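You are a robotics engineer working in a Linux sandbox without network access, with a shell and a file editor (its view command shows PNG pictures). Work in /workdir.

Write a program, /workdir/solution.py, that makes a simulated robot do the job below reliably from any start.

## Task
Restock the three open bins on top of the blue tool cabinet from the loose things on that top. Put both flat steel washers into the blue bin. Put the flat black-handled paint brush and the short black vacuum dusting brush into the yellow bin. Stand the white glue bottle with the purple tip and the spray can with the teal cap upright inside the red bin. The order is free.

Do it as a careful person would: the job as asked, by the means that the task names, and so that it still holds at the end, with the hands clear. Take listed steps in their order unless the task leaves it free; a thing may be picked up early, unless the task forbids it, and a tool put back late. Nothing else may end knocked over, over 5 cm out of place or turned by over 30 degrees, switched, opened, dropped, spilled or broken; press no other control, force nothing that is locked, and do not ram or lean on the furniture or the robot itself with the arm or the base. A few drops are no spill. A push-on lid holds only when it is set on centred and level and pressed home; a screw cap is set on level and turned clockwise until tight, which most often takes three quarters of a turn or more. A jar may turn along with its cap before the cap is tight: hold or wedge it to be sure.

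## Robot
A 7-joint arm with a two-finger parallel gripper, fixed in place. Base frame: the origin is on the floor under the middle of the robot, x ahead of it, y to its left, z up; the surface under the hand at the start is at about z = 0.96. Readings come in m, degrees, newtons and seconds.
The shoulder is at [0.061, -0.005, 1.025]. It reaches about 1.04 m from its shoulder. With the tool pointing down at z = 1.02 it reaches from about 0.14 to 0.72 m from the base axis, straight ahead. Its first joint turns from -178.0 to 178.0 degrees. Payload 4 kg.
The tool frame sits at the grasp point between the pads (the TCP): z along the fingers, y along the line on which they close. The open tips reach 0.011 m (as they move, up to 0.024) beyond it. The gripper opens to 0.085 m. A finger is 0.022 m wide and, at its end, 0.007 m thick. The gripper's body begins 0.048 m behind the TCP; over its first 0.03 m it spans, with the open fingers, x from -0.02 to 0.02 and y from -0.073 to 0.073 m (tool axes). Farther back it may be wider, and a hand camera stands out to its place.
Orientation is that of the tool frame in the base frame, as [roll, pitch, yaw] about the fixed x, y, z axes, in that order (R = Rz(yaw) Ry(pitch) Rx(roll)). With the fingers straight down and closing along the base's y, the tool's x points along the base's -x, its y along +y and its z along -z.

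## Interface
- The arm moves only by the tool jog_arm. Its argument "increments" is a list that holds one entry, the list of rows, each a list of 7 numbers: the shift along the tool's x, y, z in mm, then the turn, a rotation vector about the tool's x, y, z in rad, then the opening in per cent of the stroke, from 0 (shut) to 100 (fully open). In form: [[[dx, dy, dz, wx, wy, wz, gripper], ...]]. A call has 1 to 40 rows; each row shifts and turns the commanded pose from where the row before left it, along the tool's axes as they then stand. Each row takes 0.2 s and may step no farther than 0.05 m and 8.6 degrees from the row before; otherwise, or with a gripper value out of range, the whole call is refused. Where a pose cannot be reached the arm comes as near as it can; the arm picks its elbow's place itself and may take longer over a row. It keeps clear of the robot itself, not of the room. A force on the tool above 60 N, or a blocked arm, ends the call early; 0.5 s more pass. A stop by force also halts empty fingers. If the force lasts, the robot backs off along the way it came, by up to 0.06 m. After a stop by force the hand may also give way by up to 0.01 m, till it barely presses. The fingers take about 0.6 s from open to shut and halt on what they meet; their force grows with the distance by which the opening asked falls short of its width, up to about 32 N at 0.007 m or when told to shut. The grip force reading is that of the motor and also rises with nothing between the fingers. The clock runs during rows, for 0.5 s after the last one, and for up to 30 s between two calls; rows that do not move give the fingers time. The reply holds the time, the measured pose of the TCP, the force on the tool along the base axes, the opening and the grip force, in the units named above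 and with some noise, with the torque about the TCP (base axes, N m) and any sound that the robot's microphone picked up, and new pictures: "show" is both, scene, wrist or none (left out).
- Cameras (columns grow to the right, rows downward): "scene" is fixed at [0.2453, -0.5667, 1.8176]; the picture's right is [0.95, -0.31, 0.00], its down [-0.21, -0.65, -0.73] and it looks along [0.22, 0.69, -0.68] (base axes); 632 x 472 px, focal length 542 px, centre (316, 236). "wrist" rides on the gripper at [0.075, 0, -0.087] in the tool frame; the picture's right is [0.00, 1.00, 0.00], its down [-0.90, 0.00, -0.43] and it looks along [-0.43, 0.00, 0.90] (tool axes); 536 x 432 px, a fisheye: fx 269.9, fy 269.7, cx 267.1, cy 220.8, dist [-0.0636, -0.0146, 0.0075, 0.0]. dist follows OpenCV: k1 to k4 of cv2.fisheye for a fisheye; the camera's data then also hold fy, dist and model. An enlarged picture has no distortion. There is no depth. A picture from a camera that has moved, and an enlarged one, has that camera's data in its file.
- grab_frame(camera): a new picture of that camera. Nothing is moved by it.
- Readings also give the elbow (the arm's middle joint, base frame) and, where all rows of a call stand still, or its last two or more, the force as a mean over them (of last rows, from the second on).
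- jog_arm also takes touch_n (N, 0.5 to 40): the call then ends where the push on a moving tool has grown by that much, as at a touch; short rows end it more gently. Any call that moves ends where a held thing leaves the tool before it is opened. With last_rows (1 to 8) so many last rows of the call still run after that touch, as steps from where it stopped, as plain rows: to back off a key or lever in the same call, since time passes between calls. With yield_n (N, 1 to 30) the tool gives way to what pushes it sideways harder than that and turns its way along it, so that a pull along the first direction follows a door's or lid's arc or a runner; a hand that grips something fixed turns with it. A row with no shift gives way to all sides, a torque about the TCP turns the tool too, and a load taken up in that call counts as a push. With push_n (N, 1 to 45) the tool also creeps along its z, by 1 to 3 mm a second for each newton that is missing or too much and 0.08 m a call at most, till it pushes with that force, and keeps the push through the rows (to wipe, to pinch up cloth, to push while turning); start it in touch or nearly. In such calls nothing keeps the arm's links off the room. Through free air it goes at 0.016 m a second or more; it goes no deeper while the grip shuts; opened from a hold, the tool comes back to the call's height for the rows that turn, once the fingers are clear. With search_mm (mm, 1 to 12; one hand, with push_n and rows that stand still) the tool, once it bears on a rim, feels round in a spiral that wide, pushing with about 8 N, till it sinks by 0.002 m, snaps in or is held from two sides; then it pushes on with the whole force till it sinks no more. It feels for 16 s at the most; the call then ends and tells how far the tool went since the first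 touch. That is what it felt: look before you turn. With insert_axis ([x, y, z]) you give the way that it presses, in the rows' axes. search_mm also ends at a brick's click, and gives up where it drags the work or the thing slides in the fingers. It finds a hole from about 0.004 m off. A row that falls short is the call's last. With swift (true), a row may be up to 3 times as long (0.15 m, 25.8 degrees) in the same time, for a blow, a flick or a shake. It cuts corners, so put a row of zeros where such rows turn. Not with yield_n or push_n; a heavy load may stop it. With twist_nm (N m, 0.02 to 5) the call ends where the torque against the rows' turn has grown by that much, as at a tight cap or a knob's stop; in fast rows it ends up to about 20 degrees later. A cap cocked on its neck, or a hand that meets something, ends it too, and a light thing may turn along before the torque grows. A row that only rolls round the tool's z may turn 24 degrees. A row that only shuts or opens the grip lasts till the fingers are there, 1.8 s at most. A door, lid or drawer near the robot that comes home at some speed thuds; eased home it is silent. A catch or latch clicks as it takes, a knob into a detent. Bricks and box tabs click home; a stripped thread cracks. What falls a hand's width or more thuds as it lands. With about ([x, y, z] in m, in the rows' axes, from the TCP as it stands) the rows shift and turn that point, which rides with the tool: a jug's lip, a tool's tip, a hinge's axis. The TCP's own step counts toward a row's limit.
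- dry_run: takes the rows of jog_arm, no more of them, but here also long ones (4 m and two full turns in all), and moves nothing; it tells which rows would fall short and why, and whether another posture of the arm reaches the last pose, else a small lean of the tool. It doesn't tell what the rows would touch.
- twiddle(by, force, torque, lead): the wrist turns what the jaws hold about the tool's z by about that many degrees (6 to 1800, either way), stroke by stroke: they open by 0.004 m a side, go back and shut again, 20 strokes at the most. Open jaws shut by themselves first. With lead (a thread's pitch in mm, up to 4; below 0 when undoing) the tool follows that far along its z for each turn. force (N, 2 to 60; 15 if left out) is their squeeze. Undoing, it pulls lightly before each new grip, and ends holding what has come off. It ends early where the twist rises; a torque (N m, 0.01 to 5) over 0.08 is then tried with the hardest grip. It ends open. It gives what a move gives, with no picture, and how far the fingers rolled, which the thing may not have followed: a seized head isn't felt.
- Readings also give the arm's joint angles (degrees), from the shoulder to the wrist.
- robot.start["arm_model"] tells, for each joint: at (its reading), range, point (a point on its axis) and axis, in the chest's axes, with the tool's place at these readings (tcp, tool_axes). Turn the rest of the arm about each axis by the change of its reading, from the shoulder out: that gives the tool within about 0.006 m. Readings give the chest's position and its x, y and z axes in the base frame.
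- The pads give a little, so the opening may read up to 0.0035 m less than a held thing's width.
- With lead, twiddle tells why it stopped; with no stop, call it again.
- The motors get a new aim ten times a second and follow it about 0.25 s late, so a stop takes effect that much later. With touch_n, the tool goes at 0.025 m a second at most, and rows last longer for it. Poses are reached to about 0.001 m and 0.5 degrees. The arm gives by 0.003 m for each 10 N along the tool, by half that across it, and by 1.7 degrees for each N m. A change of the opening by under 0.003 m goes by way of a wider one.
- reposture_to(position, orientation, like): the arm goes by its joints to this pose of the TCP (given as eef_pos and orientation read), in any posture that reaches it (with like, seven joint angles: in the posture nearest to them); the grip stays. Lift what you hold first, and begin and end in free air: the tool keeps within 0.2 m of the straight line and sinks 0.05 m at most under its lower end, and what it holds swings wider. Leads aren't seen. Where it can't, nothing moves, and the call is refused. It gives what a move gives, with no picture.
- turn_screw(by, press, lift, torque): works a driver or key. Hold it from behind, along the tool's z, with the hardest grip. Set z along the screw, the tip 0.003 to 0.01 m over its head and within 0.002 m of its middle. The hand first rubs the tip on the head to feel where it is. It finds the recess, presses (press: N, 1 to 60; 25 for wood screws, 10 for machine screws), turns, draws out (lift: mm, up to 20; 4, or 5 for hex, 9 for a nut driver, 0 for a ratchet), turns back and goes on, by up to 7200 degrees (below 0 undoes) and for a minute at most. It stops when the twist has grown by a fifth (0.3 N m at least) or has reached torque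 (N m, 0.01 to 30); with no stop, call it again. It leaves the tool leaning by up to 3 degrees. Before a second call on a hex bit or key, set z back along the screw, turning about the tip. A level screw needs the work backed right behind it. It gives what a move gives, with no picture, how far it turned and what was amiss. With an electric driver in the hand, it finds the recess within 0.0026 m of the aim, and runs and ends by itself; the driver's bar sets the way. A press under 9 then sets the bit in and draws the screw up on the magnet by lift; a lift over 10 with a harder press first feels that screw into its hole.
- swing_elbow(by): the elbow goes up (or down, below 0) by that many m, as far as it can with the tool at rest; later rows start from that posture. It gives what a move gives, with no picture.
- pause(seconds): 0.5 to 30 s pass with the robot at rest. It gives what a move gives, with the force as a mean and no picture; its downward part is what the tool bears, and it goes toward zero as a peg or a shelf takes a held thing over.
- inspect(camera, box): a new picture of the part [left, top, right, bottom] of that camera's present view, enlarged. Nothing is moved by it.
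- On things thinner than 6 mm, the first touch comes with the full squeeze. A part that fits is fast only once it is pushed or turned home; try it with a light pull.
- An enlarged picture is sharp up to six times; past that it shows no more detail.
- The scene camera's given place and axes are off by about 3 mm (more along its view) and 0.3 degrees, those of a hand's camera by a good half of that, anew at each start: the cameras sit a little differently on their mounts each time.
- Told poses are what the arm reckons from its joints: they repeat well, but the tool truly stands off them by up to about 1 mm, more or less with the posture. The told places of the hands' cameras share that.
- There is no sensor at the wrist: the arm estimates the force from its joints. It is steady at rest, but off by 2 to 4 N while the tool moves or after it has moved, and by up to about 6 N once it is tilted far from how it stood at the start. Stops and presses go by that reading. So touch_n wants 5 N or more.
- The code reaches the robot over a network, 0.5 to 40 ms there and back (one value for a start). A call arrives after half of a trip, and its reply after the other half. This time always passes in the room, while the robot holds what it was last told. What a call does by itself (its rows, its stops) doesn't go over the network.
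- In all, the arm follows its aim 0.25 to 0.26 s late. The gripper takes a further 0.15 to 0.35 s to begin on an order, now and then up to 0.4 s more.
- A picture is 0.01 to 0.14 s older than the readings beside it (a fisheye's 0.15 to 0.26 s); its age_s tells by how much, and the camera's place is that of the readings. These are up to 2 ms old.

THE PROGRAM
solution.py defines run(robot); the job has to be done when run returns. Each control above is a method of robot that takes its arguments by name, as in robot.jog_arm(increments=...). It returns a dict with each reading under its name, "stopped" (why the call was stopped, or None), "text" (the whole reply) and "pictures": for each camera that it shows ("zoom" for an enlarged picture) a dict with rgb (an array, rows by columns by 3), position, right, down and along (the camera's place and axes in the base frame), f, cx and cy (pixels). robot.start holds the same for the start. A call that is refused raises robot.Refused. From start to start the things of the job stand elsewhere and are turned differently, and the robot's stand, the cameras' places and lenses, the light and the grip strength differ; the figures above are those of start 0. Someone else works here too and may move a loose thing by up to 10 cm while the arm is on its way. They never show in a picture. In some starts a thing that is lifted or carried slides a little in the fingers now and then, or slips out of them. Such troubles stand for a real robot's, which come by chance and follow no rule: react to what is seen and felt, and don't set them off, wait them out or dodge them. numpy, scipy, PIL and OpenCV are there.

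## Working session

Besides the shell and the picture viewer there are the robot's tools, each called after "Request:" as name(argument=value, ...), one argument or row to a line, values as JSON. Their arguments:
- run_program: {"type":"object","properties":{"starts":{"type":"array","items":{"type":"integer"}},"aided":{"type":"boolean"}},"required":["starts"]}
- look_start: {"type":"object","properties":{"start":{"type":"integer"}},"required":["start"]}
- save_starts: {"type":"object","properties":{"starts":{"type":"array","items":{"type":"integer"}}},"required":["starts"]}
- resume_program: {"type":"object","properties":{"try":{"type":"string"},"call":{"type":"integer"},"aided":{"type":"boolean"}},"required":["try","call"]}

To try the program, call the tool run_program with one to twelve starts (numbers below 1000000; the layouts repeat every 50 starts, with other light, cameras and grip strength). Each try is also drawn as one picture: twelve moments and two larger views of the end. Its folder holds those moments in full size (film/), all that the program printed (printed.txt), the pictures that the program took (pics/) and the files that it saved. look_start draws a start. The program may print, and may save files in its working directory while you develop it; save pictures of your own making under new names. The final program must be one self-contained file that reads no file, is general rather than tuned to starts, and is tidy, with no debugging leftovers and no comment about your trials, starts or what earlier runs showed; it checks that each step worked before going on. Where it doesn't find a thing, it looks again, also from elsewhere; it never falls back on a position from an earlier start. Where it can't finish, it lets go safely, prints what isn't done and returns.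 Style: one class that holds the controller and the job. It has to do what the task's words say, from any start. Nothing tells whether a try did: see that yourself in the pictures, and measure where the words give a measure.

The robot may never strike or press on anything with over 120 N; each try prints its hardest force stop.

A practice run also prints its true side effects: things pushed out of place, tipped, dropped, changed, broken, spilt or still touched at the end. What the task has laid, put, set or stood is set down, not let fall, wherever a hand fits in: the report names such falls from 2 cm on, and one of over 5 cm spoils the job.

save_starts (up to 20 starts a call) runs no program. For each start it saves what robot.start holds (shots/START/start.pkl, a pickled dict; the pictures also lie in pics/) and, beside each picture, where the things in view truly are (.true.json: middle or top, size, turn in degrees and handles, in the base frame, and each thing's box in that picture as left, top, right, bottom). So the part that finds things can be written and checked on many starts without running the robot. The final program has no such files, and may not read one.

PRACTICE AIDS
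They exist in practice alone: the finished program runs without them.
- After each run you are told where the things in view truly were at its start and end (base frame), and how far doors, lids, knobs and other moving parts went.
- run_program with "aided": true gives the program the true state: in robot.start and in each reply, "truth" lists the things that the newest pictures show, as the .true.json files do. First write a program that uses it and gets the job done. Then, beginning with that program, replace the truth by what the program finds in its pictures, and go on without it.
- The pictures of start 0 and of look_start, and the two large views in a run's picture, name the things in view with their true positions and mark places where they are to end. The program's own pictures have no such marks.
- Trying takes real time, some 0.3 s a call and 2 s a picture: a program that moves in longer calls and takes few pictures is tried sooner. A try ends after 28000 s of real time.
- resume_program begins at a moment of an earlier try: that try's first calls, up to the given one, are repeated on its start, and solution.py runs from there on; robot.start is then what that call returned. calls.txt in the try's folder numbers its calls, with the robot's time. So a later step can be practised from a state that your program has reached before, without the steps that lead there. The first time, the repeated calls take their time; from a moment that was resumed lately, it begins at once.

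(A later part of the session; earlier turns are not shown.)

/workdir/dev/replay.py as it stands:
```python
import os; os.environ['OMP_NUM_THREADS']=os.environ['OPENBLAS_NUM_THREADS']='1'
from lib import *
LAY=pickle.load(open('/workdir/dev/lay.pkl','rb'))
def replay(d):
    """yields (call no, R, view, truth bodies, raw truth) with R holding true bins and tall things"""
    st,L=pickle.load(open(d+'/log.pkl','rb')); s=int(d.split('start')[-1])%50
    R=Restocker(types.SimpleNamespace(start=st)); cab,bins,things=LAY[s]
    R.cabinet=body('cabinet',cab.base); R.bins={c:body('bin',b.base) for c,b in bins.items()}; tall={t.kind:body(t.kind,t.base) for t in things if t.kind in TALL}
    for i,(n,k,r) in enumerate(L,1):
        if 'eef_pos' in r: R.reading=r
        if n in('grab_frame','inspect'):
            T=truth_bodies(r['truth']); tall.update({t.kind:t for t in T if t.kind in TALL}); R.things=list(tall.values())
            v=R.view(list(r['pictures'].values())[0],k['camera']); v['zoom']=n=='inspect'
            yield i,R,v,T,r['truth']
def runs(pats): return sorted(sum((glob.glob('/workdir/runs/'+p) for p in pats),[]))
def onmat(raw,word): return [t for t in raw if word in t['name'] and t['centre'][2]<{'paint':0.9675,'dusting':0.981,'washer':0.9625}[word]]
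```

```bash
cd /workdir; sed -n 440,900p solution.py
```

```text
            cv2.circle(hidden, centre, round(0.97 * view["f"]), 0, -1)
        balls = hand_balls(self.reading["gripper_width"])
        forearm = apply(self.pose, np.array([(0, 0, -self.links[2]), (0, 0, -0.2)]))
        arm = [self.shoulder - (0, 0, 0.3), self.shoulder, self.reading["elbow"], *forearm]
        for middle, radius in [*zip(apply(self.pose, balls[:, :3]), balls[:, 3] + 0.003),
                               *((point, 0.075) for point in along(arm, 0.03))]:
            ray = middle - view["position"]
            if ray @ view["along"] > 0.03:
                across = np.linalg.svd(ray[None])[2][1:]
                edge = np.column_stack(project(view, middle + ring(radius, 0)[:, :2] @ across))
                cv2.fillConvexPoly(hidden, cv2.convexHull(edge.round().astype(np.int32)), 1)
        return dict(view, hidden=hidden > 0)

    @staticmethod
    def beyond(view, colour, points):
        """By how many pixels points lie outside a colour (inside: below 0; hidden: NaN)."""
        if colour not in view:
            mask = colour_mask(view, colour).astype(np.uint8)
            gap = (cv2.distanceTransform(1 - mask, cv2.DIST_L2, 3) + mask - 0.5
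                   - cv2.distanceTransform(mask, cv2.DIST_L2, 3))
            view[colour] = np.where(view["hidden"], np.float32(np.nan), gap.clip(-99, 99))
        return sample(view, view[colour], points, np.nan)

    def in_sight(self, view, kind, pose, points):
        """Those points of a thing at a pose, if one is given, that no bin or tall thing hides."""
        if pose is None:
            return points
        rays = view["position"] - apply(pose, points)
        rays *= np.minimum(0.35 / np.linalg.norm(rays, axis=1, keepdims=True), 1)
        way = apply(pose, points) + np.linspace(0, 1, 60)[:, None, None] * rays
        others = self.bins | {thing.kind: thing for thing in self.things if thing.kind in TALL}
        if self.held:
            others["held"] = body(self.held.kind, self.pose @ self.held.base, self.held.rest)
        others.pop(kind, None)
        return points[distance(way, others.values()).min(0) > 0.003]

    def marks(self, views, kind, pose=None):
        """For each view and each colour of a thing, the points where that colour should show."""
        return [(view, colour, self.in_sight(view, kind, pose, np.vstack(parts)[::3]))
                for colour, parts in coloured_parts(kind).items() for view in views]

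    def stray(self, marks, poses):
        """The share of a thing's marks that would lie outside their colours at each pose."""
        total, weight = 0.06, 0.1
        for view, colour, points in marks:
            gap = self.beyond(view, colour, apply(poses, points))
            total += np.nan_to_num(np.sqrt(np.clip(gap - 1, 0, 20) / 20), nan=0.06).sum(-1)
            weight += np.where(np.isnan(gap), 0.1, 1).sum(-1)
        return total / weight

    def fit(self, views, kind, near, span, rest=np.eye(4), first=600):
        """The ground frame, within a span (x, y, heading) of another, that suits a thing's colours.

        Also gives the misfit: near 0 where its outline is seen there, 1 where it is not.
        """
        def stray(tries):
            return self.stray(marks, ground(*tries.T) @ rest)

        def misfit(tries):
            poses, total, weight = ground(*tries.T) @ rest, 1, 1
            for view, points in zip(views, edges):
                slack = 0.003 if view["on_hand"] else 0.012
                slack = 1 + slack * view["f"] / np.linalg.norm(placed[0][0] - view["position"])
                gap = np.abs(self.beyond(view, colour, apply(poses, points))) / slack
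                trust = 1.0 if view["on_hand"] else 0.5
                total += trust * np.nan_to_num(1 - np.exp(-gap ** 2), nan=0.1).sum(-1)
                weight += trust * np.where(np.isnan(gap), 0.1, 1).sum(-1)
            return total / weight + (0 if kind in BINS else stray(tries))

        colour, parts = next(iter(coloured_parts(kind).items()))
        cloud = np.vstack(parts)
        middle, fine = np.r_[near[:2, 3], heading_of(near)], np.minimum(span, (0.015, 0.015, 0.1))
        if span[0] > fine[0]:
            marks = self.marks(views, kind)
            middle, _ = self.minimise(stray, middle - span, middle + span, first, 8, 100, [middle])
        for reach in (fine, fine / 3):
            pose = ground(*middle) @ rest
            marks, placed = self.marks(views, kind, pose), [apply(pose, part) for part in parts]
            edges = [self.in_sight(view, kind, pose, cloud[contour(view["position"], placed)])
                     for view in views]
            low, high = middle - reach, middle + reach
            middle, cost = self.minimise(misfit, low, high, 80, 5, 30, [middle])
        return ground(*middle), cost

    def find_cabinet(self, views):
        """Fit the blue rim with the dark mat inside it."""
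        corners = np.array([(1, 1), (-1, 1), (-1, -1), (1, -1), (1, 1)])
        rim, inside = (along(np.column_stack([corners * np.add(MAT, by), np.full(5, z)]), 0.03)
                       for by, z in ((0.004, 0.012), (-0.02, 0)))
        maps = []
        for view in views:
            off = cv2.distanceTransform(np.uint8(~colour_mask(view, "blue")), cv2.DIST_L2, 3)
            on_top = (view["hsv"][..., 2] < 90) & (view["hsv"][..., 1] < 80)
            on_top |= colour_mask(view, "red") | colour_mask(view, "yellow")
            maps += [(view, np.sqrt(np.minimum(off / 20, 1)), rim),
                     (view, cv2.GaussianBlur(np.float32(~on_top), (0, 0), 3), inside)]

        def cost(tries):
            poses = ground(*tries.T)
            return np.mean([sample(view, image, apply(poses, points), 0.7).mean(-1)
                            for view, image, points in maps], axis=0)

        best, misfit = self.minimise(cost, (0.4, -0.25, -0.2), (0.85, 0.25, 0.2), 3000, 12, 200)
        return body("cabinet", ground(*best)) if misfit < 0.6 else None

    def find_bin(self, views, colour):
        """The likeliest ground frame of a bin, anywhere on the cabinet, and its misfit."""
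        fits = []
        while len(fits) < 12 and not any(misfit < 0.4 for _, misfit in fits):
            rough, _ = self.fit(views, colour, self.cabinet.base, (0.18, 0.29, np.pi), first=2500)
            fits += [self.fit(views, colour, rough @ turn(z=quarter * np.pi / 2), (0.05, 0.05, 0.4),
                              first=150) for quarter in range(4)]
        return min(fits, key=lambda fit: fit[1])

    def find_tall(self, views, kind, near, span):
        """The sighting, if any, of a tall thing within a span of a place, standing or fallen."""
        stands, misfit = self.fit(views, kind, near, (*span, 0), first=2500)
        if misfit > 0.5:
            rest = lying(TALL[kind]) @ shift(z=-MIDDLE)
            lies, other = self.fit(views, kind, near, (*span, np.pi), rest, first=8000)
            if other < min(misfit, 0.8):
                return [body(kind, lies, rest)]
        return [body(kind, stands)] if misfit < 0.8 else []

    def surface(self, view, colour, height, others, window=None):
        """A view redrawn from above, 1 mm to the pixel, on the mat or on a bin's floor.

        Gives the frame of the drawing, the points that its pixels show, and which of them are not
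        hidden by the hand, the bins or the other things.
        """
        owner, half = (self.bins[colour], BIN_ROOM) if colour else (self.cabinet, MAT)
        frame = owner.base @ shift(z=BIN_FLOOR if colour else 0)
        low, high = -np.array(half), np.array(half)
        if window:
            middle = (np.linalg.inv(frame) @ window[0])[:2, 3].clip(low, high)
            low, high = np.maximum(low, middle - window[1]), np.minimum(high, middle + window[1])
        frame = frame @ shift(*low)
        x, y = np.mgrid[0:high[0] - low[0]:0.001, 0:high[1] - low[1]:0.001]
        points = apply(frame, np.stack([x, y, np.full_like(x, height)], -1))
        hidden = sample(view, np.float32(view["hidden"]), points, 1) > 0
        eye = apply(np.linalg.inv(frame), view["position"][None])[0]
        shadow = np.zeros(x.shape, np.uint8)
        for thing in [*self.bins.values(), *others]:
            for solids in [[solid] for solid in thing.solids] if thing is owner else [thing.solids]:
                ray = apply(np.linalg.inv(frame) @ thing.base @ thing.rest, skin(solids)) - eye
                cast = eye + ray * ((height - eye[2]) / np.minimum(ray[:, 2:], -0.005))
                cv2.fillConvexPoly(shadow, cv2.convexHull(np.int32(1000 * cast[:, 1::-1])), 1)
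        return frame, points, ~grow(hidden | (shadow > 0), 4)

    def find_flat(self, view, kind, colour=None, window=None):
        """The best matches of a flat thing in a view, on the mat or in a bin, with their scores."""
        others = [thing for thing in self.things
                  if thing.kind in TALL or (kind == "dusting brush" != thing.kind and not colour)]
        frame, points, seen = self.surface(view, colour, FLAT[kind].outline, others, window)
        if seen.sum() < 500:
            return []
        pixel = view["f"] * 0.001 / np.linalg.norm(points[seen].mean(0) - view["position"])
        rgb = cv2.GaussianBlur(np.float32(view["rgb"]), (0, 0), max(0.5, 0.5 * pixel))
        shade = np.log(rgb.mean(2) + 10)
        if colour:
            shade = -np.log(np.maximum(rgb @ np.float32(TINTS[colour]), 0) + 40)
        shade = cv2.GaussianBlur(sample(view, shade, points), (0, 0), 0.8)
        if kind == "dusting brush" and not colour:  # black on black, told by its fine detail
            detail = np.hypot(*np.gradient(shade - cv2.GaussianBlur(shade, (0, 0), 2)))
            detail = 1 - np.exp(-(detail / (4 * np.median(detail[seen]))) ** 2)
            shade = 0.5 * cv2.morphologyEx(shade - 2 * detail, cv2.MORPH_OPEN, disc(3))
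            shade = cv2.GaussianBlur(cv2.dilate(shade, disc(1)), (0, 0), 1.5)
        slope = np.tensordot((1, 1j), np.gradient(shade), 1)
        tone = np.tanh(2 * (shade - np.median(shade[seen])))
        share = 0 if kind == "washer" else 0.4
        slope *= (1 - share) * seen / np.hypot(np.abs(slope), 0.04)
        tone *= share * seen
        found = []
        for rest, outline in outlines(kind, not colour):
            for place, score in self.matches(slope, tone, stencil(outline),
                                             1 if kind == "washer" else 72):
                found.append(body(kind, frame @ shift(*place[:2]) @ turn(z=place[2]), rest))
                found[-1].score = score
        least = FLAT[kind].in_bin if colour else FLAT[kind].on_mat
        return self.distinct([thing for thing in found
                              if thing.score > least - 0.1 * self.was_set_down(thing)])

    def find_contents(self, view, colour):
        """Boxes round whatever lies in a bin: all that has not the hue of its floor."""
        frame, points, seen = self.surface(view, colour, 0.008, self.things)
        rgb = np.stack([sample(view, view["rgb"][..., band], points) for band in range(3)], -1)
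        hue = cv2.GaussianBlur(rgb + 1, (0, 0), 1.5)
        hue /= hue.sum(-1, keepdims=True)
        floor = np.median(hue[seen], axis=0) - 1 / 3
        foreign = seen & ((hue - 1 / 3) @ floor < 0.4 * floor @ floor)
        boxes = []
        for blob in cv2.findContours(np.uint8(grow(foreign, 3)), cv2.RETR_EXTERNAL,
                                     cv2.CHAIN_APPROX_SIMPLE)[0]:
            (x, y), (length, width), angle = cv2.minAreaRect(blob[..., ::-1])
            if length * width > 400:
                base = frame @ shift(x / 1000, y / 1000) @ turn(z=np.radians(angle))
                box = (0, 0, 0.02, length / 2000, width / 2000, 0.02, 0)
                boxes.append(body("contents", base, solids=[box]))
        return boxes

    def matches(self, slope, tone, marks, headings):
        """The places (x, y, heading) where a stencil best suits a drawing's slopes and tones."""
        def cost(places):
            spin = np.exp(1j * places[:, 2:])
            score = 0
            for image, points, weights in ((slope, marks.edge, marks.normals * spin),
                                           (tone, marks.fill, marks.tones)):
                cells = 1000 * (points * spin + (places[:, :2] @ (1, 1j))[:, None])
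                values = map_coordinates(image, [cells.real, cells.imag], order=1)
                score += (values * weights.conj()).real.sum(-1)
            return -score

        def spectrum(points, weights):
            stamp = np.zeros(size, np.complex64)
            cells = np.round(points / 0.002)
            np.add.at(stamp, (np.int32(cells.real), np.int32(cells.imag)), weights)
            return fft.fft2(stamp).conj()

        rows, columns = len(tone) // 2, len(tone.T) // 2
        size = [fft.next_fast_len(side + 52) for side in (rows, columns)]
        slopes, tones = (fft.fft2(np.complex64(image[:2 * rows, :2 * columns])
                                  .reshape(rows, 2, columns, 2).mean((1, 3)), size)
                         for image in (slope, tone))
        angles = np.arange(headings) * 2 * np.pi / headings
        spectra = (slopes * spectrum(marks.edge * spin, marks.normals * spin)
                   + tones * spectrum(marks.fill * spin, marks.tones)
                   for spin in np.exp(1j * angles))
        scores = [fft.ifft2(product).real[:rows, :columns] for product in spectra]
        best, which = np.max(scores, axis=0), np.argmax(scores, axis=0)
        span = (0.004, 0.004, 0.08 * (headings > 1))
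        for _ in range(3):
            i, j = np.unravel_index(best.argmax(), best.shape)
            best[max(i - 8, 0):i + 9, max(j - 8, 0):j + 9] = -1
            place = np.array([0.002 * i, 0.002 * j, angles[which[i, j]]])
            place, lowest = self.minimise(cost, place - span, place + span, 80, 6, 30, [place])
            yield place, -lowest

    @staticmethod
    def distinct(matches):
        """The matches from best to worst, without those that repeat a better one."""
        kept = []
        for match in sorted(matches, key=lambda thing: -thing.score):
            if all(aside(match.base, other.base) > 0.018 for other in kept):
                kept.append(match)
        return kept

    @property
    def pose(self):
        return tool_pose(self.reading)

    def glance(self, camera="wrist"):
        reply = self.robot.grab_frame(camera=camera)
        return self.view(reply["pictures"][camera], camera)

    def close_up(self, point, radius):
        """An enlarged picture of what is round a point, by the hand's camera."""
        lens = self.robot.start["pictures"]["wrist"]
        point = apply(tool_pose(self.robot.start) @ np.linalg.inv(self.pose), point[None])[0]
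        column, row = project(lens, point)
        half = lens["f"] * np.arctan(radius / np.linalg.norm(point - lens["position"]))
        box = np.clip([column - half, row - half, column + half, row + half],
                      0, lens["rgb"].shape[1::-1] * 2)
        reply = self.robot.inspect(camera="wrist", box=[int(side) for side in box])
        return self.view(reply["pictures"]["zoom"], "wrist")

    def look_from(self, point, height=0.37):
        """Bring the hand's camera straight over a point, leaning the tool out as reach demands."""
        azimuth = np.arctan2(*(point[:2] - self.shoulder[:2])[::-1])
        poses = (ground(*point[:2], azimuth, height) @ turn(y=-np.linspace(0.44, 1.0, 15))
                 @ DOWN @ shift(*-CAMERA))
        self.travel(poses[self.strain(poses).argmin()])
        self.set_fingers(STROKE)
        self.unwind(azimuth)

    def bin_of(self, thing):
        """The colour of the bin that a thing is in, if any."""
        middle = apply(thing.base @ thing.rest, skin(thing.solids)).mean(0, keepdims=True)
        for colour, box in self.bins.items():
            if (np.abs(apply(np.linalg.inv(box.base), middle)[0, :2]) < BIN_ROOM).all():
                return colour
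        return None

    def is_in_place(self, thing):
        return self.bin_of(thing) == JOB[thing.kind].bin and not is_fallen(thing)

    def was_set_down(self, thing):
        slack = 0.01 if thing.kind == "washer" else 0.02
        return any(other.kind == thing.kind and aside(other.base, thing.base) < slack
                   for other in self.stowed)

    def is_done(self, thing):
        """Whether a thing is in its place and was set down there, and did not just fall in."""
        return self.is_in_place(thing) and self.was_set_down(thing)

    def missing(self, kind):
        return JOB[kind].count - sum(thing.kind == kind for thing in self.things)

    def add_things(self, found):
        """Note those of the sightings that are of things whose place is not known."""
        for thing in found:
            known = [other.base for other in self.things if other.kind == thing.kind]
            if self.missing(thing.kind) and all(aside(thing.base, base) > 0.011 for base in known):
                self.things.append(thing)

    def move_bin(self, colour, base):
        """Note a bin's new place, with all that lies in it."""
        box = self.bins[colour]
        inside = [thing for thing in self.things if self.bin_of(thing) == colour]
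        for thing in inside + self.contents[colour]:
            thing.base = shift(*(base - box.base)[:2, 3]) @ thing.base
        box.base = base

    def look_for_cabinet(self):
        for azimuth in (0, 0.35, -0.35):
            self.travel(turn(z=azimuth) @ ground(0.48, 0, 0, 0.34) @ turn(y=-0.44) @ DOWN)
            self.cabinet = self.find_cabinet([self.glance(), self.glance("scene")])
            if self.cabinet:
                return
        raise RuntimeError("the cabinet is not to be seen")

    def sweep(self, depth):
        """Wide and close views from a row of places across the top, shifted a little each time."""
        side = 1 if self.pose[1, 3] > self.cabinet.base[1, 3] else -1
        depth, width = self.random.uniform((depth - 0.02, 0.21), (depth + 0.02, 0.26))
        wide, close = [], []
        for y in side * np.linspace(width, -width, 5):
            point = (self.cabinet.base @ shift(depth, y))[:3, 3]
            self.look_from(point)
            wide.append(self.glance())
            close.append(self.close_up(point + (0.03, 0, 0), 0.2))
        return wide + [self.glance("scene")], close

    def survey(self):
        """Look over the top and into the bins, and from elsewhere while something is missing."""
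        if not self.cabinet:
            self.look_for_cabinet()
        self.things = [thing for thing in self.things if thing.kind in FLAT and self.is_done(thing)]
        for row, depth in enumerate((-0.1, 0.06, -0.17)):
            wide, close = self.sweep(depth)
            for colour in BINS:
                if colour not in self.bins:
                    self.bins[colour] = body("bin", self.find_bin(wide, colour)[0])
            for kind in filter(self.missing, JOB):
                if kind in TALL:
                    self.add_things(self.find_tall(wide, kind, self.cabinet.base, MAT))
                else:
                    found = [thing for view in close for thing in self.find_flat(view, kind)]
                    self.add_things(self.distinct(found))
            for colour in BINS if row == 0 else ():
                self.look_into(colour)
            if not any(map(self.missing, JOB)):
                break
        self.guard = {"touch_n": 15} if any(map(self.missing, TALL)) else {}

    def locate_bin(self, views, colour):
        """Note just where a bin is. Its back is the end with neither a cut-out nor a label."""
        base, misfit = self.fit(views, colour, self.bins[colour].base, (0.015, 0.015, 0.1))
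        if misfit > 0.4:
            base, misfit = min((base, misfit), self.find_bin(views, colour), key=lambda fit: fit[1])
        if misfit > 0.6:
            raise RuntimeError(f"the {colour} bin is not to be seen")
        back = np.mgrid[0.116:0.117, -0.045:0.05:0.015, 0.045:0.12:0.012].reshape(3, -1).T
        ends = [base, base @ turn(z=np.pi)]
        gaps = [self.stray([(view, colour, self.in_sight(view, colour, pose, back))
                            for view in views], pose) for pose in ends]
        self.move_bin(colour, ends[np.argmin(gaps)])

    def look_into(self, colour):
        """Look into a bin from above: note its place, what it held before, and what has come in."""
        middle = self.bins[colour].base[:3, 3]
        self.look_from(middle + self.random.uniform((-0.05, -0.01, 0), (-0.01, 0.01, 0)))
        wide, close = [self.glance(), self.glance("scene")], self.close_up(middle, 0.15)
        self.locate_bin(wide, colour)
        self.look_round(wide)
        for kind in filter(self.missing, JOB):
            self.add_things(self.find_flat(close, kind, colour) if kind in FLAT
                            else self.find_tall(wide, kind, self.bins[colour].base, (0.13, 0.13)))
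        if not any(self.bin_of(thing) == colour for thing in self.things):
            self.contents[colour] = self.find_contents(close, colour)

    def look_round(self, views):
        """Follow the tall things that are seen to have been moved; tell whether any was."""
        moved, span = False, (0.12, 0.12, 0.4)
        for thing in [thing for thing in self.things if thing.kind in TALL]:
            base, misfit = self.fit(views, thing.kind, thing.base, span, thing.rest, first=300)
            before, after = (self.stray(self.marks(views, thing.kind, pose), pose)
                             for pose in (thing.base @ thing.rest, base @ thing.rest))
            if misfit < 0.4 and after < before - 0.15:
                thing.base, moved = base, True
        return moved

    def look_again(self, thing, from_afar=False):
        """A fresh sighting of a thing near its last place, or None."""
        views = [self.glance(), self.glance("scene")]
        self.look_round(views)
        if thing.kind in TALL:
            found = self.find_tall(views, thing.kind, thing.base, (0.13, 0.13))
        else:
            view = self.close_up(thing.base[:3, 3], 0.14) if from_afar else views[0]
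            found = self.find_flat(view, thing.kind, self.bin_of(thing), (thing.base, 0.16))
        found = min(found[:JOB[thing.kind].count], default=None,
                    key=lambda other: aside(other.base, thing.base))
        return found

    def is_unchanged(self, thing):
        """Whether a thing and the tall ones round it are seen to be still where they were."""
        before = np.array([other.base for other in self.things])
        seen = self.look_again(thing)
        return (seen and apart(seen.base, thing.base) < 0.012
                and np.allclose(before, [other.base for other in self.things]))
    # ---------------------------------------------------------------- planning

    def obstacles(self, without=None):
        """What the hand keeps well clear of, and the low things that it may come close to."""
        things = [thing for thing in self.things + sum(self.contents.values(), [])
                  if thing is not without]
        high = [thing for thing in things if thing.kind in TALL] + list(self.bins.values())
        return (high + [self.cabinet] if self.cabinet else high,
                [thing for thing in things if thing.kind not in TALL])

    def strain(self, poses):
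        """A penalty for tool poses near the end of the arm's reach or of a joint, elbow up."""
        upper, fore, hand = self.links
        x, z = poses[..., :3, 0], poses[..., :3, 2]
        wrist = poses[..., :3, 3] - hand * z - self.shoulder
        span, level = np.linalg.norm(wrist, axis=-1), np.linalg.norm(wrist[..., :2], axis=-1)
        rise = np.arctan2(wrist[..., 2], level) + np.arccos(
            np.clip((upper ** 2 + span ** 2 - fore ** 2) / (2 * upper * span), -1, 1))
        elbow = wrist * (upper * np.cos(rise) / level)[..., None]
        elbow[..., 2] = upper * np.sin(rise)
        forearm = wrist - elbow
        forearm /= np.linalg.norm(forearm, axis=-1, keepdims=True)
        bend = np.arccos(np.clip((forearm * z).sum(-1), -1, 1))
        hinge = np.cross(forearm, z)
        roll = np.arctan2((x * hinge).sum(-1), (x * np.cross(z, hinge)).sum(-1))
        return (over(span, upper + fore - 0.022, 0.005) + over(-span, -0.33, 0.015)
                + over(bend, 1.9, 0.05) + over(-bend, -0.3, 0.08) + over(abs(roll), 2.45, 0.12)
                + over(-elbow[..., 2], -0.21, 0.02))

    @staticmethod
    def room(poses, opening, bodies, load=None):
        """The clearance of the hand, with a load (points in the tool frame), at each pose."""
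        balls = hand_balls(opening)
        middles = apply(poses, balls[:, :3])
        above_mat = middles[..., 2] - TOP + FAR * (balls[:, 2] > -0.015)
        room = (np.minimum(distance(middles, bodies), above_mat) - balls[:, 3]).min(-1)
        if load is None:
            return room
        return np.minimum(room, distance(apply(poses, load), bodies).min(-1))

    @staticmethod
    def crowding(room, wanted):
        return over(-room, -wanted, wanted / 2) + over(-room, -wanted / 4, 0.001)

    @staticmethod
    def grips(kind, spin, pitch, roll, at):
        """Tool poses that grip a thing, in its ground frame. With a pitch the camera goes up."""
        width = JOB[kind].width
        if "brush" in kind:
            spin = np.pi * np.round(spin / np.pi)
        height, depth = {"spray can": (0.117, 0.011),
```

```bash
cd /workdir; sed -n 900,1359p solution.py
```

```text
        height, depth = {"spray can": (0.117, 0.011),
                         "glue bottle": (0.1415, 0.013),
                         "dusting brush": (0.018, 0.012)}.get(kind, (0, 0))
        low_corner = 0 if depth else np.clip(0.05 * pitch, -0.0105, 0.0105)
        grips = (shift(at, 0, height) @ turn(z=spin) @ turn(y=-pitch) @ turn(x=roll) @ DOWN
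                 @ shift(low_corner, 0, depth - tip_reach(width)))
        lowest = apply(grips, tip_corners(width))[..., 2].min(-1)
        return shift(z=np.maximum((0.003 if depth else 0) - lowest, 0)) @ grips

    def pick_cost(self, thing, grips):
        """The cost of coming down to each grip and of lifting the thing."""
        high, low = self.obstacles(without=thing)
        opening, poses = JOB[thing.kind].come, (thing.base @ grips)[:, None]
        way = poses @ shift(z=-HOVER * np.array([0, 0.4, 1]))
        lifted = shift(z=np.array([0.03, 0.15])) @ poses
        way = np.concatenate([way, lifted[:, :1]], 1)
        return (self.crowding(self.room(way, opening, high).min(1), 0.016)
                + 0.5 * self.crowding(self.room(poses[:, 0], opening, low) + 0.002, 0.008)
                + self.strain(way).max(1) + self.strain(lifted[:, 1]))

    def placings(self, thing, grips, choices):
        """For grips and choices within PLACING: poses over the bin, poses in it, and their cost."""
        x, y, yaw, lean_x, lean_y, gap, gate_x, gate_y, gate_lean = choices.T
        job, is_tall = JOB[thing.kind], thing.kind in TALL
        target = self.bins[job.bin].base
        if is_tall:
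            lean_x = lean_y = gap = gate_x = gate_y = gate_lean = 0 * x
        held = np.linalg.inv(grips)
        load = apply(held @ thing.rest, skin(thing.solids))
        spot = lean(lean_x, lean_y) @ turn(z=yaw - heading_of(grips)) @ grips
        spot[:, :3, 3] = apply(target, np.column_stack([x, y, 0 * x])) - 0.015 * spot[:, :3, 2]
        lowest = np.minimum(apply(spot, load)[..., 2].min(-1),
                            apply(spot, tip_corners(job.width))[..., 2].min(-1))
        spot = shift(z=TOP + BIN_FLOOR + gap - lowest) @ spot
        outward = target[:2, 3] / np.linalg.norm(target[:2, 3])
        gate = lean(*np.outer(outward, gate_lean)) @ spot
        gate[:, :3, 3] = spot[:, :3, 3] + np.column_stack([gate_x, gate_y, 0 * x + 0.145])
        way = np.concatenate([spot[:, None], between(shift(z=NEAR) @ spot, gate, 5)], 1)
        high, low = self.obstacles(without=thing)
        lies = spot @ held
        cost = (self.crowding(self.room(way, job.go, high, load[:, None]).min(1), 0.012)
                + 0.3 * self.crowding(self.room(spot, job.go, low, load) + 0.004, 0.01)
                + self.strain(way).max(1)
                + over(lies[:, 2, 3], TOP + BIN_FLOOR, 0.012) + (1 - lies[:, 2, 2]) * 5
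                + (gate_x ** 2 + gate_y ** 2) * 30 + gate_lean ** 2 + 0.1 * yaw ** 2)
        others = [other.base for other in self.things
                  if other is not thing and self.bin_of(other) == job.bin]
        depth = np.sign(target[:2, 0] @ outward) * (np.linalg.inv(target) @ lies)[:, 0, 3]
        if is_tall:     # the first of two goes to the far end, out of the way of the second
            cost += self.crowding(distance(apply(spot, load), high).min(-1), 0.024)
            cost += 0 if others else over(0.045, depth, 0.01)
        elif thing.kind == "washer":
            cost += over(0.06, aside(lies, others[0]), 0.02) if others else over(0.03, depth, 0.03)
        return gate, spot, cost

    def plan_grip(self, thing, pitches):
        """The grip, within a range of pitches, that best suits both a thing's place and its bin."""
        def cost(tries):
            grips = self.grips(thing.kind, *tries[:, :4].T)
            pitch, roll, at = tries[:, 1:4].T
            return (self.pick_cost(thing, grips) + self.placings(thing, grips, tries[:, 4:])[2]
                    + 1.5 * pitch ** 2 + (roll / 0.5) ** 2 + (at / 0.05) ** 2)

        job = JOB[thing.kind]
        spin = -heading_of(thing.base)
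        low = np.r_[spin - np.pi, pitches[0], -job.roll, job.span, PLACING[0]]
        high = np.r_[spin + np.pi, pitches[1], job.roll, 0, PLACING[1]]
        axis = wrap(2 * heading_of(self.bins[job.bin].base)) / 2
        seeds = [(spin, pitch, 0, job.span / 3, x, 0, axis, 0, 0, 0, 0, 0, 0.15)
                 for pitch in np.clip((0, 0.25, 0.5), *pitches) for x in (-0.045, 0, 0.045)]
        best, cost = self.minimise(cost, low, high, 1200, 22, 170, seeds)
        return self.grips(thing.kind, *best[:4]), best[4:], cost

    def raisings(self, thing, bases, choices):
        """For choices within RAISING: frames that tip a fallen thing up, grips, and their cost."""
        job, (pitch, swing, x, y) = JOB[thing.kind], choices.T[..., None]
        share = np.linspace(0, 1, 7)
        frames = (bases[..., None, :, :] @ shift(share * x - MIDDLE, share * y)
                  @ turn(z=share * swing) @ turn(y=-share * np.pi / 2) @ shift(MIDDLE) @ thing.rest)
        grips = self.grips(thing.kind, np.pi * (pitch < 0), pitch, 0, 0)
        way = with_approaches(frames @ grips)
        high, low = self.obstacles(without=thing)
        room = distance(apply(frames, skin(thing.solids)), high + low).min(-1)
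        foot = (np.linalg.inv(self.cabinet.base) @ frames[:, -1])[:, :2, 3]
        cost = (self.crowding(self.room(way, job.come, high).min(1), 0.012)
                + self.crowding(self.room(way[:, 0], job.width, high), 0.012)
                + over(np.minimum(room[:, 0], 0.01), room.min(1), 0.004)
                + over(0.05, room[:, -1], 0.03) + over(abs(foot) + 0.055, MAT, 0.003).sum(1)
                + self.strain(way).max(1)
                + (over(0.9, abs(pitch), 0.1) + swing ** 2 + 100 * (x ** 2 + y ** 2))[:, 0])
        return frames, grips[:, 0], cost

    def plan_drag(self, thing):
        """Where shut fingers press on a lying thing, and the shift that draws it into the open."""
        def touches(tries):
            at, yaw, pitch, roll = tries[:, :4].T
            corner = shift(np.clip(0.1 * pitch, -0.011, 0.011), np.clip(0.05 * roll, -0.007, 0.007))
            return (thing.base @ top @ shift(at) @ turn(z=yaw + spin)
                    @ turn(y=-pitch) @ turn(x=-roll) @ DOWN @ corner @ shift(z=-tip_reach(0)))

        def taking(bases, choices):
            if is_fallen(thing):
                return self.raisings(thing, bases, choices)[2]
            yaw, at = choices.T
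            poses = bases @ self.grips(thing.kind, spin + yaw, 0.3 * job.pitch[1], 0, at)
            return 3 * self.pick_cost(thing, np.linalg.inv(thing.base) @ poses) + 200 * at ** 2

        def cost(tries):
            at, yaw, pitch, roll, x, y = tries[:, :6].T
            moves = shift(*np.linspace([0 * x, 0 * y], [x, y], 14, axis=-1))
            way = with_approaches(moves @ touches(tries)[:, None])
            room = distance(apply(moves, outside), high + low).min(-1)
            return (self.crowding(self.room(way, 0, high).min(1) - 0.005, 0.01)
                    + self.strain(way).max(1)
                    + over(np.minimum(room[:, 0], 0.01), room.min(1), 0.004)
                    + over(-abs(pitch), -0.25, 0.25) + pitch ** 2 + 4 * roll ** 2 + 0.1 * yaw ** 2
                    + 30 * (x ** 2 + y ** 2) + 200 * at ** 2
                    + taking(moves[:, -1] @ thing.base, tries[:, 6:]))

        job, spin = JOB[thing.kind], -heading_of(thing.base)
        if is_fallen(thing):
            top, choices = shift(-0.03, 0, 2 * TALL[thing.kind]), RAISING
        else:
            top, choices = shift(z=FLAT[thing.kind].top), [(-np.pi, job.span), (np.pi, 0)]
        high, low = self.obstacles(without=thing)
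        outside = apply(thing.base @ thing.rest, skin(thing.solids))
        presses = [(job.span, -2.4, -0.9, -0.9, -0.2, -0.2),
                   (-job.span / 2, 2.4, 0.9, 0.9, 0.1, 0.2)]
        best, cost = self.minimise(cost, *np.hstack([presses, choices]), 1500, 22, 150)
        return touches(best[None])[0], shift(*best[4:6]), cost

    def plan_way(self, goal):
        """Waypoints (place, lean and yaw) on which the hand and its load get to the goal freely."""
        def ways(tries):
            points = np.tile(ends[[0, 0, 1, 1]], (len(tries), 1, 1))
            detour = tries.reshape(-1, 2, 4)
            points[:, 1:3, :3] += detour[..., :3]
            points[:, 1:3, 3:5] += detour[..., 3:] * outward
            return points

        def trouble(tries, steps=7):
            points = ways(tries)
            share = (np.arange(steps)[:, None] + 1) / steps
            poses = to_pose(points[:, :-1, None] + share * np.diff(points, axis=1)[:, :, None])
            poses = poses.reshape(len(tries), -1, 4, 4)
            gone = np.linalg.norm(poses[..., None, :3, 3] - ends[:, :3], axis=-1)
            wanted = np.minimum((at_ends + 0.1 * np.maximum(gone - 0.04, 0)).min(-1), 0.025)
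            cost = over(wanted - self.room(poses, opening, high, load), 0.001, 0.004)
            cost += np.maximum(self.strain(poses) - (strained * (gone < 0.1)).max(-1), 0)
            if load is not None:
                height = apply(poses, load)[..., 2].min(-1) - TOP
                away = np.linalg.norm(poses[..., None, :2, 3] - ends[:, :2], axis=-1).min(-1)
                cost += over(np.minimum(2 * away, 0.06), height, 0.015)
                for colour in set(BINS) - {JOB[self.held.kind].bin}:
                    local = apply(np.linalg.inv(self.bins[colour].base), poses[..., :3, 3])
                    cost += 0.5 * (np.abs(local[..., :2]) - 0.015 < BIN_ROOM).all(-1)
                if self.held.kind in TALL:
                    cost += over(1 - (poses @ self.held.base)[..., 2, 2], 0.002, 0.02)
            return cost.max(1)

        def cost(tries):
            steps = np.diff(ways(tries), axis=1)[..., :5] * (1, 1, 1, 0.2, 0.2)
            return trouble(tries) + np.linalg.norm(steps, axis=-1).sum(1)

        high, opening = self.obstacles()[0], max(self.opening, self.reading["gripper_width"])
        load = apply(self.held.base @ self.held.rest, skin(self.held.solids)) if self.held else None
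        ends = np.array([self.here(), to_vector(goal)])
        at_ends = self.room(to_pose(ends), opening, high, load)
        strained = self.strain(to_pose(ends))
        outward = ends[:, :2] / np.linalg.norm(ends[:, :2], axis=1, keepdims=True)
        seeds = np.array([np.column_stack([np.zeros((2, 2)), np.maximum(level - ends[:, 2], 0),
                                           [leaning] * 2]).ravel()
                          for level in (TOP, *np.arange(1.1, 1.34, 0.03)) for leaning in (0, 0.2)])
        best = seeds[cost(seeds).argmin()]
        if trouble(best[None], 25)[0] > 0.05:
            best, _ = self.minimise(cost, (-0.15, -0.15, 0, -0.3) * 2, (0.1, 0.15, 0.25, 0.6) * 2,
                                    150, 12, 60, seeds)
        if trouble(best[None], 25)[0] > 6:
            raise RuntimeError("there is no free way for the hand")
        return ways(best[None])[0, 1:]

    # ---------------------------------------------------------------- moving

    def here(self):
        """The commanded place, lean and yaw, the yaw counted as the last joint is wound."""
        vector = to_vector(self.aim)
        wound = np.radians(self.reading["joint angles"][6]) + np.arctan2(vector[1], vector[0])
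        vector[5] = wound + wrap(vector[5] - wound)
        return vector

    def holds(self, kind):
        """Whether the fingers squeeze something as wide as a thing of this kind."""
        return (JOB[kind].least < self.reading["gripper_width"]
                and self.reading["finger_force"] > 1.5
                and "left the tool" not in (self.reading["stopped"] or ""))

    def jog(self, poses, **options):
        """Go through poses, one to a row; tell whether the tool has got to the last."""
        poses = np.array([self.aim, *poses])
        steps = np.linalg.inv(poses[:-1]) @ poses[1:]
        rows = np.column_stack([1000 * steps[:, :3, 3],
                                Rotation.from_matrix(steps[:, :3, :3]).as_rotvec(),
                                np.full(len(steps), 100 * self.opening / STROKE)])
        self.reading = self.robot.jog_arm(increments=[rows.tolist()], **options)
        arrived = not self.reading["stopped"] and apart(poses[-1], self.pose) < 0.008
        way = np.concatenate(between(poses[:-1], poses[1:], 12))
        self.aim = poses[-1] if arrived else way[apart(way, self.pose).argmin()]
        if not arrived and apart(self.aim, self.pose) > 0.003:
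            self.aim = self.pose
        if self.held and not self.holds(self.held.kind):
            kind, self.held = self.held.kind, None
            raise RuntimeError(f"the {kind} slipped out of the fingers")
        if self.held and "heard: pop" in self.reading["text"]:
            raise RuntimeError("a cap came off")
        return arrived

    def follow(self, waypoints, pace, **options):
        """Go through waypoints by steps of the pace; tell whether the last one was reached."""
        points = [self.here()]
        for waypoint in waypoints:
            way = waypoint - points[-1]
            swing = np.hypot(np.linalg.norm(way[3:5]), way[5]) / min(0.11, 4 * pace)
            count = int(np.ceil(max(np.linalg.norm(way[:3]) / pace, swing) - 0.01))
            points += [*np.linspace(points[-1], waypoint, count + 1)[1:]]
        poses = to_pose(np.array(points[1:] + points[-1:] * 2))
        return all(self.jog(poses[first:first + 40], **options)
                   for first in range(0, len(poses), 40))

    def slide(self, *poses, pace=0.015, **options):
        """Go along short straight lines that are known to be free."""
        waypoints = to_vector(np.array(poses))
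        waypoints[:, 5] = self.here()[5] + wrap(waypoints[:, 5] - self.here()[5])
        return self.follow(waypoints, pace, **options)

    def travel(self, goal):
        """Go to a pose by a free way."""
        for _ in range(3):
            self.aim = self.pose
            if self.follow(self.plan_way(goal), 0.028 if self.held else 0.04, **self.guard):
                return
            if self.reading["stopped"] or np.linalg.norm(self.reading["force"]) > 12:
                self.slide(shift(z=0.02) @ self.pose)
                break
            self.reading = self.robot.swing_elbow(by=0.3)
        raise RuntimeError("the arm did not get where it was sent")

    def unwind(self, azimuth):
        """Bring the arm back into one plane before its elbow's drift winds a joint to its stop."""
        if abs(self.reading["joint angles"][2]) > 35:
            with suppress(self.robot.Refused):
                self.reading = self.robot.reposture_to(
                    position=self.reading["eef_pos"], orientation=self.reading["orientation"],
                    like=[-float(np.degrees(azimuth)), 15, 0, 60, 0, 80, 0])

    def touch_down(self, goal):
        """Sink to a pose, or a little below it, until the tool or its load bears on something."""
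        for _ in range(4):
            before = self.pose[2, 3]
            self.slide(shift(z=-0.005) @ goal, pace=0.0015, touch_n=6)
            if self.pose[2, 3] < goal[2, 3] + 0.001 or before - self.pose[2, 3] < 0.0015:
                return
            self.slide(shift(z=0.001) @ self.aim)

    def set_fingers(self, opening):
        if opening != self.opening:
            self.opening = opening
            self.jog([self.aim] * 3)

    # ---------------------------------------------------------------- the job

    def approach(self, thing):
        """Bring the open fingers round a thing that is seen to be still there; give the plan."""
        doubted = False
        for attempt in range(8):
            self.look_from(thing.base[:3, 3])
            seen = self.look_again(thing, from_afar=True)
            if not seen:
                raise RuntimeError(f"the {thing.kind} is not where it was")
            trusted = doubted and apart(seen.base, thing.base) < 0.008
            off_centre = aside(seen.base, thing.base) > 0.03
            thing.base, thing.rest, doubted = seen.base, seen.rest, False
            if off_centre:
                continue
            may_drag = attempt < 5 and not self.is_in_place(thing)
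            if is_fallen(thing):
                if (self.stand_up(thing, WORST / 2) or (may_drag and self.drag(thing))
                        or self.stand_up(thing, WORST)):
                    continue
                raise RuntimeError(f"the hand has no room to stand the {thing.kind} up")
            grip, choice, cost = self.plan_grip(thing, JOB[thing.kind].pitch)
            tight = cost > 8 or self.pick_cost(thing, grip[None])[0] > 1.5
            if tight and may_drag and thing.kind in FLAT and self.drag(thing):
                continue
            if cost > WORST and thing.kind == "washer":     # the pads' corners hold it less surely
                grip, choice, cost = self.plan_grip(thing, (0, 0.65))
            if cost > WORST:
                if self.is_in_place(thing):
                    self.stowed.append(thing)
                raise RuntimeError(f"the hand has no room for the {thing.kind}")
            goal = thing.base @ grip
            self.set_fingers(JOB[thing.kind].come)
            self.travel(goal @ shift(z=-HOVER))
            if ((trusted or self.is_unchanged(thing))
                    and self.slide(shift(z=0.005) @ goal, pace=0.005, touch_n=8)
                    and (trusted or self.is_unchanged(thing))):
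                return grip, choice
            self.slide(goal @ shift(z=-HOVER))
            doubted = True
        raise RuntimeError(f"the fingers do not get round the {thing.kind}")

    def stand_up(self, thing, limit):
        """Tip a fallen thing up unless that costs over the limit; tell whether it was tried."""
        choice, cost = self.minimise(lambda tries: self.raisings(thing, thing.base, tries)[2],
                                     *RAISING)
        if cost > limit:
            return False
        (frames,), (grip,), _ = self.raisings(thing, thing.base, choice[None])
        poses, opening = frames @ grip, JOB[thing.kind].come
        self.set_fingers(opening)
        self.travel(poses[0] @ shift(z=-HOVER))
        if self.slide(poses[0], pace=0.005, touch_n=8):
            self.set_fingers(0)
            if self.holds(thing.kind) and self.slide(*shift(z=0.004) @ poses[1:], pace=0.01):
                self.touch_down(poses[-1])
                thing.base, thing.rest = frames[-1], np.eye(4)
            self.set_fingers(opening)
        self.slide(self.aim @ shift(z=-HOVER))
        return True

    def drag(self, thing):
        """Draw a lying thing into the open under the fingertips; tell whether it was tried."""
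        touch, move, cost = self.plan_drag(thing)
        if cost > WORST or np.linalg.norm(move[:2, 3]) < 0.006:
            return False
        self.set_fingers(0)
        self.travel(touch @ shift(z=-HOVER))
        if self.slide(shift(z=0.005) @ touch, pace=0.005, touch_n=8):
            self.touch_down(touch)
            self.slide(shift(z=-0.001) @ self.aim, shift(z=-0.001) @ move @ self.aim, pace=0.004)
            thing.base = move @ thing.base
        self.slide(self.aim @ shift(z=-HOVER))
        return True

    def pick(self, thing, grip):
        job, goal = JOB[thing.kind], thing.base @ grip
        if thing.kind in ("washer", "paint brush"):
            self.touch_down(shift(z=-0.001) @ goal)
            self.slide(shift(z=-0.0008) @ self.aim)
        else:
            self.slide(goal, pace=0.005, touch_n=8)
        for opening in job.squeeze:
            self.set_fingers(opening)
        if not self.holds(thing.kind) or self.reading["gripper_width"] > job.width + 0.007:
            self.set_fingers(job.come)
            self.slide(goal @ shift(z=-HOVER))
            raise RuntimeError(f"the grip on the {thing.kind} failed")
        self.things = [other for other in self.things if other is not thing]
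        self.held = body(thing.kind, np.linalg.inv(grip), thing.rest)
        self.held.origin = goal
        self.slide(shift(z=LIFT) @ goal, pace=0.006)
        if self.sag() > 0.01:
            raise RuntimeError(f"the {thing.kind} slid in the fingers")

    def sag(self):
        """How far a held can has slid down in the fingers: its cap then looks smaller."""
        if self.held.kind != "spray can":
            return 0
        view, sags = self.glance(), np.arange(0, 0.06, 0.001)
        cap = apply(self.pose @ self.held.base @ shift(z=-sags), ring(0.033, 0.171))
        seen = (colour_mask(view, "teal").sum(0) > 5).sum()
        return sags[np.abs(np.ptp(project(view, cap)[0], axis=1) - seen).argmin()]

    def place(self, thing, grip, choice):
        def placings(tries):
            return self.placings(thing, np.tile(grip, (len(tries), 1, 1)), tries)

        job = JOB[thing.kind]
        for _ in range(4):
            choice, _ = self.minimise(lambda tries: placings(tries)[2], *PLACING, 300, 12, 100,
                                      [choice])
            (gate,), (spot,), _ = placings(choice[None])
            self.travel(gate)
            if thing.kind in TALL and self.look_round([self.glance(), self.glance("scene")]):
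                continue
            near = shift(z=NEAR) @ spot
            if self.slide(near, pace=0.005, touch_n=8):
                self.touch_down(shift(z=-choice[5]) @ spot)
            elif self.pose[2, 3] - self.sag() > spot[2, 3] + 0.01:
                self.slide(gate)
                continue
            self.stowed.append(body(thing.kind, self.pose @ self.held.base))
            self.held = None
            self.set_fingers(job.go)
            self.slide(max(near, self.aim, key=lambda pose: pose[2, 3]), gate, pace=0.012)
            return
        raise RuntimeError(f"the {thing.kind} does not go into the {job.bin} bin")

    def stow(self, thing):
        colour = JOB[thing.kind].bin
        grip, choice = self.approach(thing)
        self.pick(thing, grip)
        self.place(thing, grip, choice)
        known = len(self.things)
        self.look_into(colour)
        arrived = [other for other in self.things[known:] if other.kind == thing.kind]
        if not arrived:
            raise RuntimeError(f"the {thing.kind} is not to be seen in the {colour} bin")
        self.stowed.append(arrived[0])

    def put_back(self):
        """Set what is in the hand down where it was taken, or failing that on what is below it.

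        The can is set down firmly: that presses its cap home again if it has come off.
        """
        kind = self.held.kind
        with suppress(RuntimeError):
            self.travel(shift(z=LIFT) @ self.held.origin)
        if self.held:
            self.held = None
            self.slide(shift(z=TOP - self.aim[2, 3]) @ self.aim, pace=0.002,
                       touch_n=25 if kind == "spray can" else 7)
            self.set_fingers(JOB[kind].come)
            self.slide(self.aim @ shift(z=-HOVER))

    def work(self, failures):
        """See where everything is and stow it, first what has given the least trouble."""
        self.survey()
        while todo := [thing for thing in self.things if not self.is_done(thing)
                       and failures[thing.kind] < ATTEMPTS * JOB[thing.kind].count]:
            todo.sort(key=lambda thing: list(JOB).index(thing.kind))
            thing = min(todo, key=lambda thing: failures[thing.kind] // 3)
            failures[thing.kind] += 1
            self.stow(thing)
        for kind in filter(self.missing, JOB):
            if failures[kind] < ATTEMPTS * JOB[kind].count:
                failures[kind] += JOB[kind].count
                raise RuntimeError(f"a {kind} is not to be seen")

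    def run(self):
        failures = dict.fromkeys(JOB, 0)
        for _ in range(4 * ATTEMPTS):
            try:
                self.work(failures)
                break
            except (RuntimeError, self.robot.Refused) as trouble:
                print(f"Looking again: {trouble}.")
            with suppress(RuntimeError, self.robot.Refused):
                if self.held:
                    self.put_back()
        with suppress(RuntimeError, self.robot.Refused):
            if self.cabinet:
                self.look_from((self.cabinet.base @ shift(-0.15))[:3, 3], 0.42)
        for kind, job in JOB.items():
            done = sum(thing.kind == kind and self.is_in_place(thing) for thing in self.things)
            if done < job.count:
                print(f"Not done: {job.count - done} {kind} for the {job.bin} bin.")


def run(robot):
    Restocker(robot).run()
```

```bash
cd /workdir; cat dev/twb.py; cat dev/build.sh; cat dev/ed.py; cat dev/ev.py; ls runs | tail -30; cat dev/extreme.py
```

```text
from replay import *
import core
orig=core.colour_cast
def one(d):
    res=[]
    for wb in (0,1):
        core.colour_cast=orig if wb else (lambda p:np.ones(3))
        V=list(replay(d)); R=V[0][1]; s=int(d.split('start')[-1])%50; cab,bins,things=LAY[s]
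        R.things=[body(t.kind,t.base) for t in things if t.kind in TALL]
        first=[v for i,_,v,T,raw in V[2:13]]; wide=[v for v in first if not v['zoom']]; close=[v for v in first if v['zoom']]
        c=R.find_cabinet([V[0][2],V[1][2]]); o=[1000*aside(c.base,cab.base) if c else 999]
        o+=[R.fit(wide,c,bins[c].base,(0.015,0.015,0.1))[1] for c in BINS]
        o+=[R.fit(wide,k,[t for t in things if t.kind==k][0].base,(0.13,0.13,0))[1] for k in TALL]
        for k in FLAT:
            f=R.distinct([t for v in close for t in R.find_flat(v,k)]); n=JOB[k].count
            o+=[f[n-1].score if len(f)>=n else 0, len(f)-n]
        R.things=[]
        Z=[v for i,_,v,T,raw in V if v['zoom']]
        for k in FLAT:
            col=JOB[k].bin; v=[v for v in Z if np.linalg.norm(v['position'][:2]-bins[col].base[:2,3])<0.07][-1]
            f=R.find_flat(v,k,col); n=JOB[k].count
            o+=[f[n-1].score if len(f)>=n else 0]
        v=[v for v in Z[5:] if np.linalg.norm(v['position'][:2]-bins['yellow'].base[:2,3])<0.07][0]
        o+=[sum(len(R.find_contents([v for v in Z[5:] if np.linalg.norm(v['position'][:2]-bins[c].base[:2,3])<0.07][0],c)) for c in BINS)]
        res.append(d[-3:]+' '+' '.join(f'{x:.2f}'.lstrip('0') if isinstance(x,(float,np.floating)) else str(x) for x in o))
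    return '\n'.join(res)
if __name__=='__main__':
    from multiprocessing import Pool
    print('cab red blue yel can glue | wash x paint x dust x | inbin wash paint dust | contents')
    print('\n'.join(Pool(2).map(one,runs(['040_*223','031_*191','033_*196','033_*193','037_*201','031_*177','031_*173','031_*170','030_*128','037_*206']))))
#!/bin/bash
# usage: build.sh [tail names...]
cd /workdir
cat src/[a-y]_*.py > solution.py
for t in "$@"; do cat dev/tail_$t.py >> solution.py; done
python3 -c "import ast;ast.parse(open('/workdir/solution.py').read())"
def sub(p,a,b):
    p='/workdir/'+p; s=open(p).read(); assert s.count(a)==1,(p,a,s.count(a)); open(p,'w').write(s.replace(a,b))
def span(p,a,b,new):
    p='/workdir/'+p; s=open(p).read(); i=s.index(a); j=s.index(b,i) if b else len(s); open(p,'w').write(s[:i]+new+s[j:])
import sys,glob,pickle,numpy as np
from scipy.spatial.transform import Rotation as Ro
from scipy.optimize import linear_sum_assignment as lsa
SH={'black dusting brush attachment':'dust','black-handled paint brush':'paint','contact cleaner can':'can','glue bottle':'glue','parts bin':'bin','washer':'washer','toothbrush':'tooth'}
for d in sorted(sum((glob.glob(f'/workdir/runs/{a}') for a in sys.argv[1:]),[])):
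    st,L=pickle.load(open(d+'/log.pkl','rb')); out=[]; S={}; fmax=0
    for i,(n,k,r) in enumerate([('start',{},st)]+L):
        if 'eef_pos' in r: p=np.array(r['eef_pos']); R=Ro.from_euler('xyz',r['orientation'],degrees=True).as_matrix(); ff=r['finger_force']; w=r['gripper_width']; fmax=max(fmax,ff)
        out+=[f'#{i} '+l for l in r['text'].split('\n') if 'heard' in l]
        for name,nm in SH.items():
            T=[t for t in r.get('truth') or [] if t['name']==name and 'centre' in t]; O=S.setdefault(nm,[]); N={'bin':3,'washer':2}.get(nm,1)
            new=[]
            for t in T:
                c=np.array(t['centre']); rel=R.T@(c-p)
                new.append(dict(c=c,rel=rel,t=t,held=ff>2 and w>0.005 and np.linalg.norm(rel)<(0.035 if nm=='washer' else 0.12) and nm not in('bin','tooth') and abs(rel[1])<0.02))
            C=np.array([[min(np.linalg.norm(o['c']-a['c']),0.005+0.05*np.linalg.norm(o['rel']-a['rel']) if o['held'] else 9) for o in O] for a in new]).reshape(len(new),len(O))
            m=dict(zip(*lsa(np.sqrt(C))))
            for j,a in enumerate(new):
                if j not in m or (len(O)<N and C[j,m[j]]>0.11): O.append(a); continue
                o=O[m[j]]; dc=a['c']-o['c']; dr=a['rel']-o['rel']; both=o['held'] and a['held']
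                lim=0.0025 if both or nm=='bin' else 0.018 if nm=='dust' and o['held'] else 0.007
                if np.linalg.norm(dr if both else dc)>lim and not (w<0.002 and not o['held'] and nm in('washer','paint') and abs(dc[2])<0.002):
                    out.append(f"#{i} {nm} {'slid' if both else 'fell' if o['held'] else 'moved'} {(1000*(dr if both else dc)).round().astype(int).tolist()} tilt {o['t']['tilt']}>{a['t']['tilt']} d{1000*np.linalg.norm(p-o['c']):.0f} w{1000*w:.0f}")
                o.update(a)
    print('==',d.split('/')[-1],f'grip {fmax:.0f}:','; '.join(out[:10]))
038_start326
038_start333
038_start347
039_start212
039_start216
039_start226
039_start233
040_start214
040_start215
040_start217
040_start218
040_start223
040_start224
041_start219
041_start221
041_start223
041_start228
041_start243
041_start247
041_start271
041_start321
047_start1016
047_start1020
047_start1034
047_start1038
047_start1067
047_start1093
047_start17
047_start30
047_start4
from replay import *
def stats(st):
    o=[]
    for c in ('wrist','scene'):
        p=st['pictures'][c]; k=colour_cast(p); g=p['rgb'].mean(2).astype(np.float32)
        m=np.zeros(g.shape,np.uint8); cv2.circle(m,(g.shape[1]//2,g.shape[0]//2),210,1,-1); m=m>0
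        hp=np.abs(g-cv2.GaussianBlur(g,(0,0),1.5)); e1=np.hypot(*np.gradient(cv2.GaussianBlur(g,(0,0),0.5))); e2=np.hypot(*np.gradient(cv2.GaussianBlur(g,(0,0),2.5)))
        level=np.median(g[-45:-5,220:310]) if c=='wrist' else np.median(g)
        o+=[k[0]/k[2],k[1],level,np.percentile(g[m],92),np.median(hp[m]),np.percentile(e1[m],99.5)/np.percentile(e2[m],99.5)]
    return o
S={s:stats(pickle.load(open(f'/workdir/shots/{s}/start.pkl','rb'))) for s in [*range(50),*range(1000,1100)]}
Rn={d[-3:]:stats(pickle.load(open(d+'/log.pkl','rb'))[0]) for d in runs(['03[1237]_*','041_*'])}
A=np.array(list(S.values())); K=list(S); B=np.array(list(Rn.values()))
for j,n in enumerate([c+n for c in 'ws' for n in (' R/B',' G',' level',' p92',' noise',' sharp')]):
    o=np.argsort(A[:,j]); f=lambda i:f"{K[i]}:{A[i,j]:.3g}"
    print(n,'low',*map(f,o[:4]),'| high',*map(f,o[-4:]),f'| tried {B[:,j].min():.3g}..{B[:,j].max():.3g}')
```

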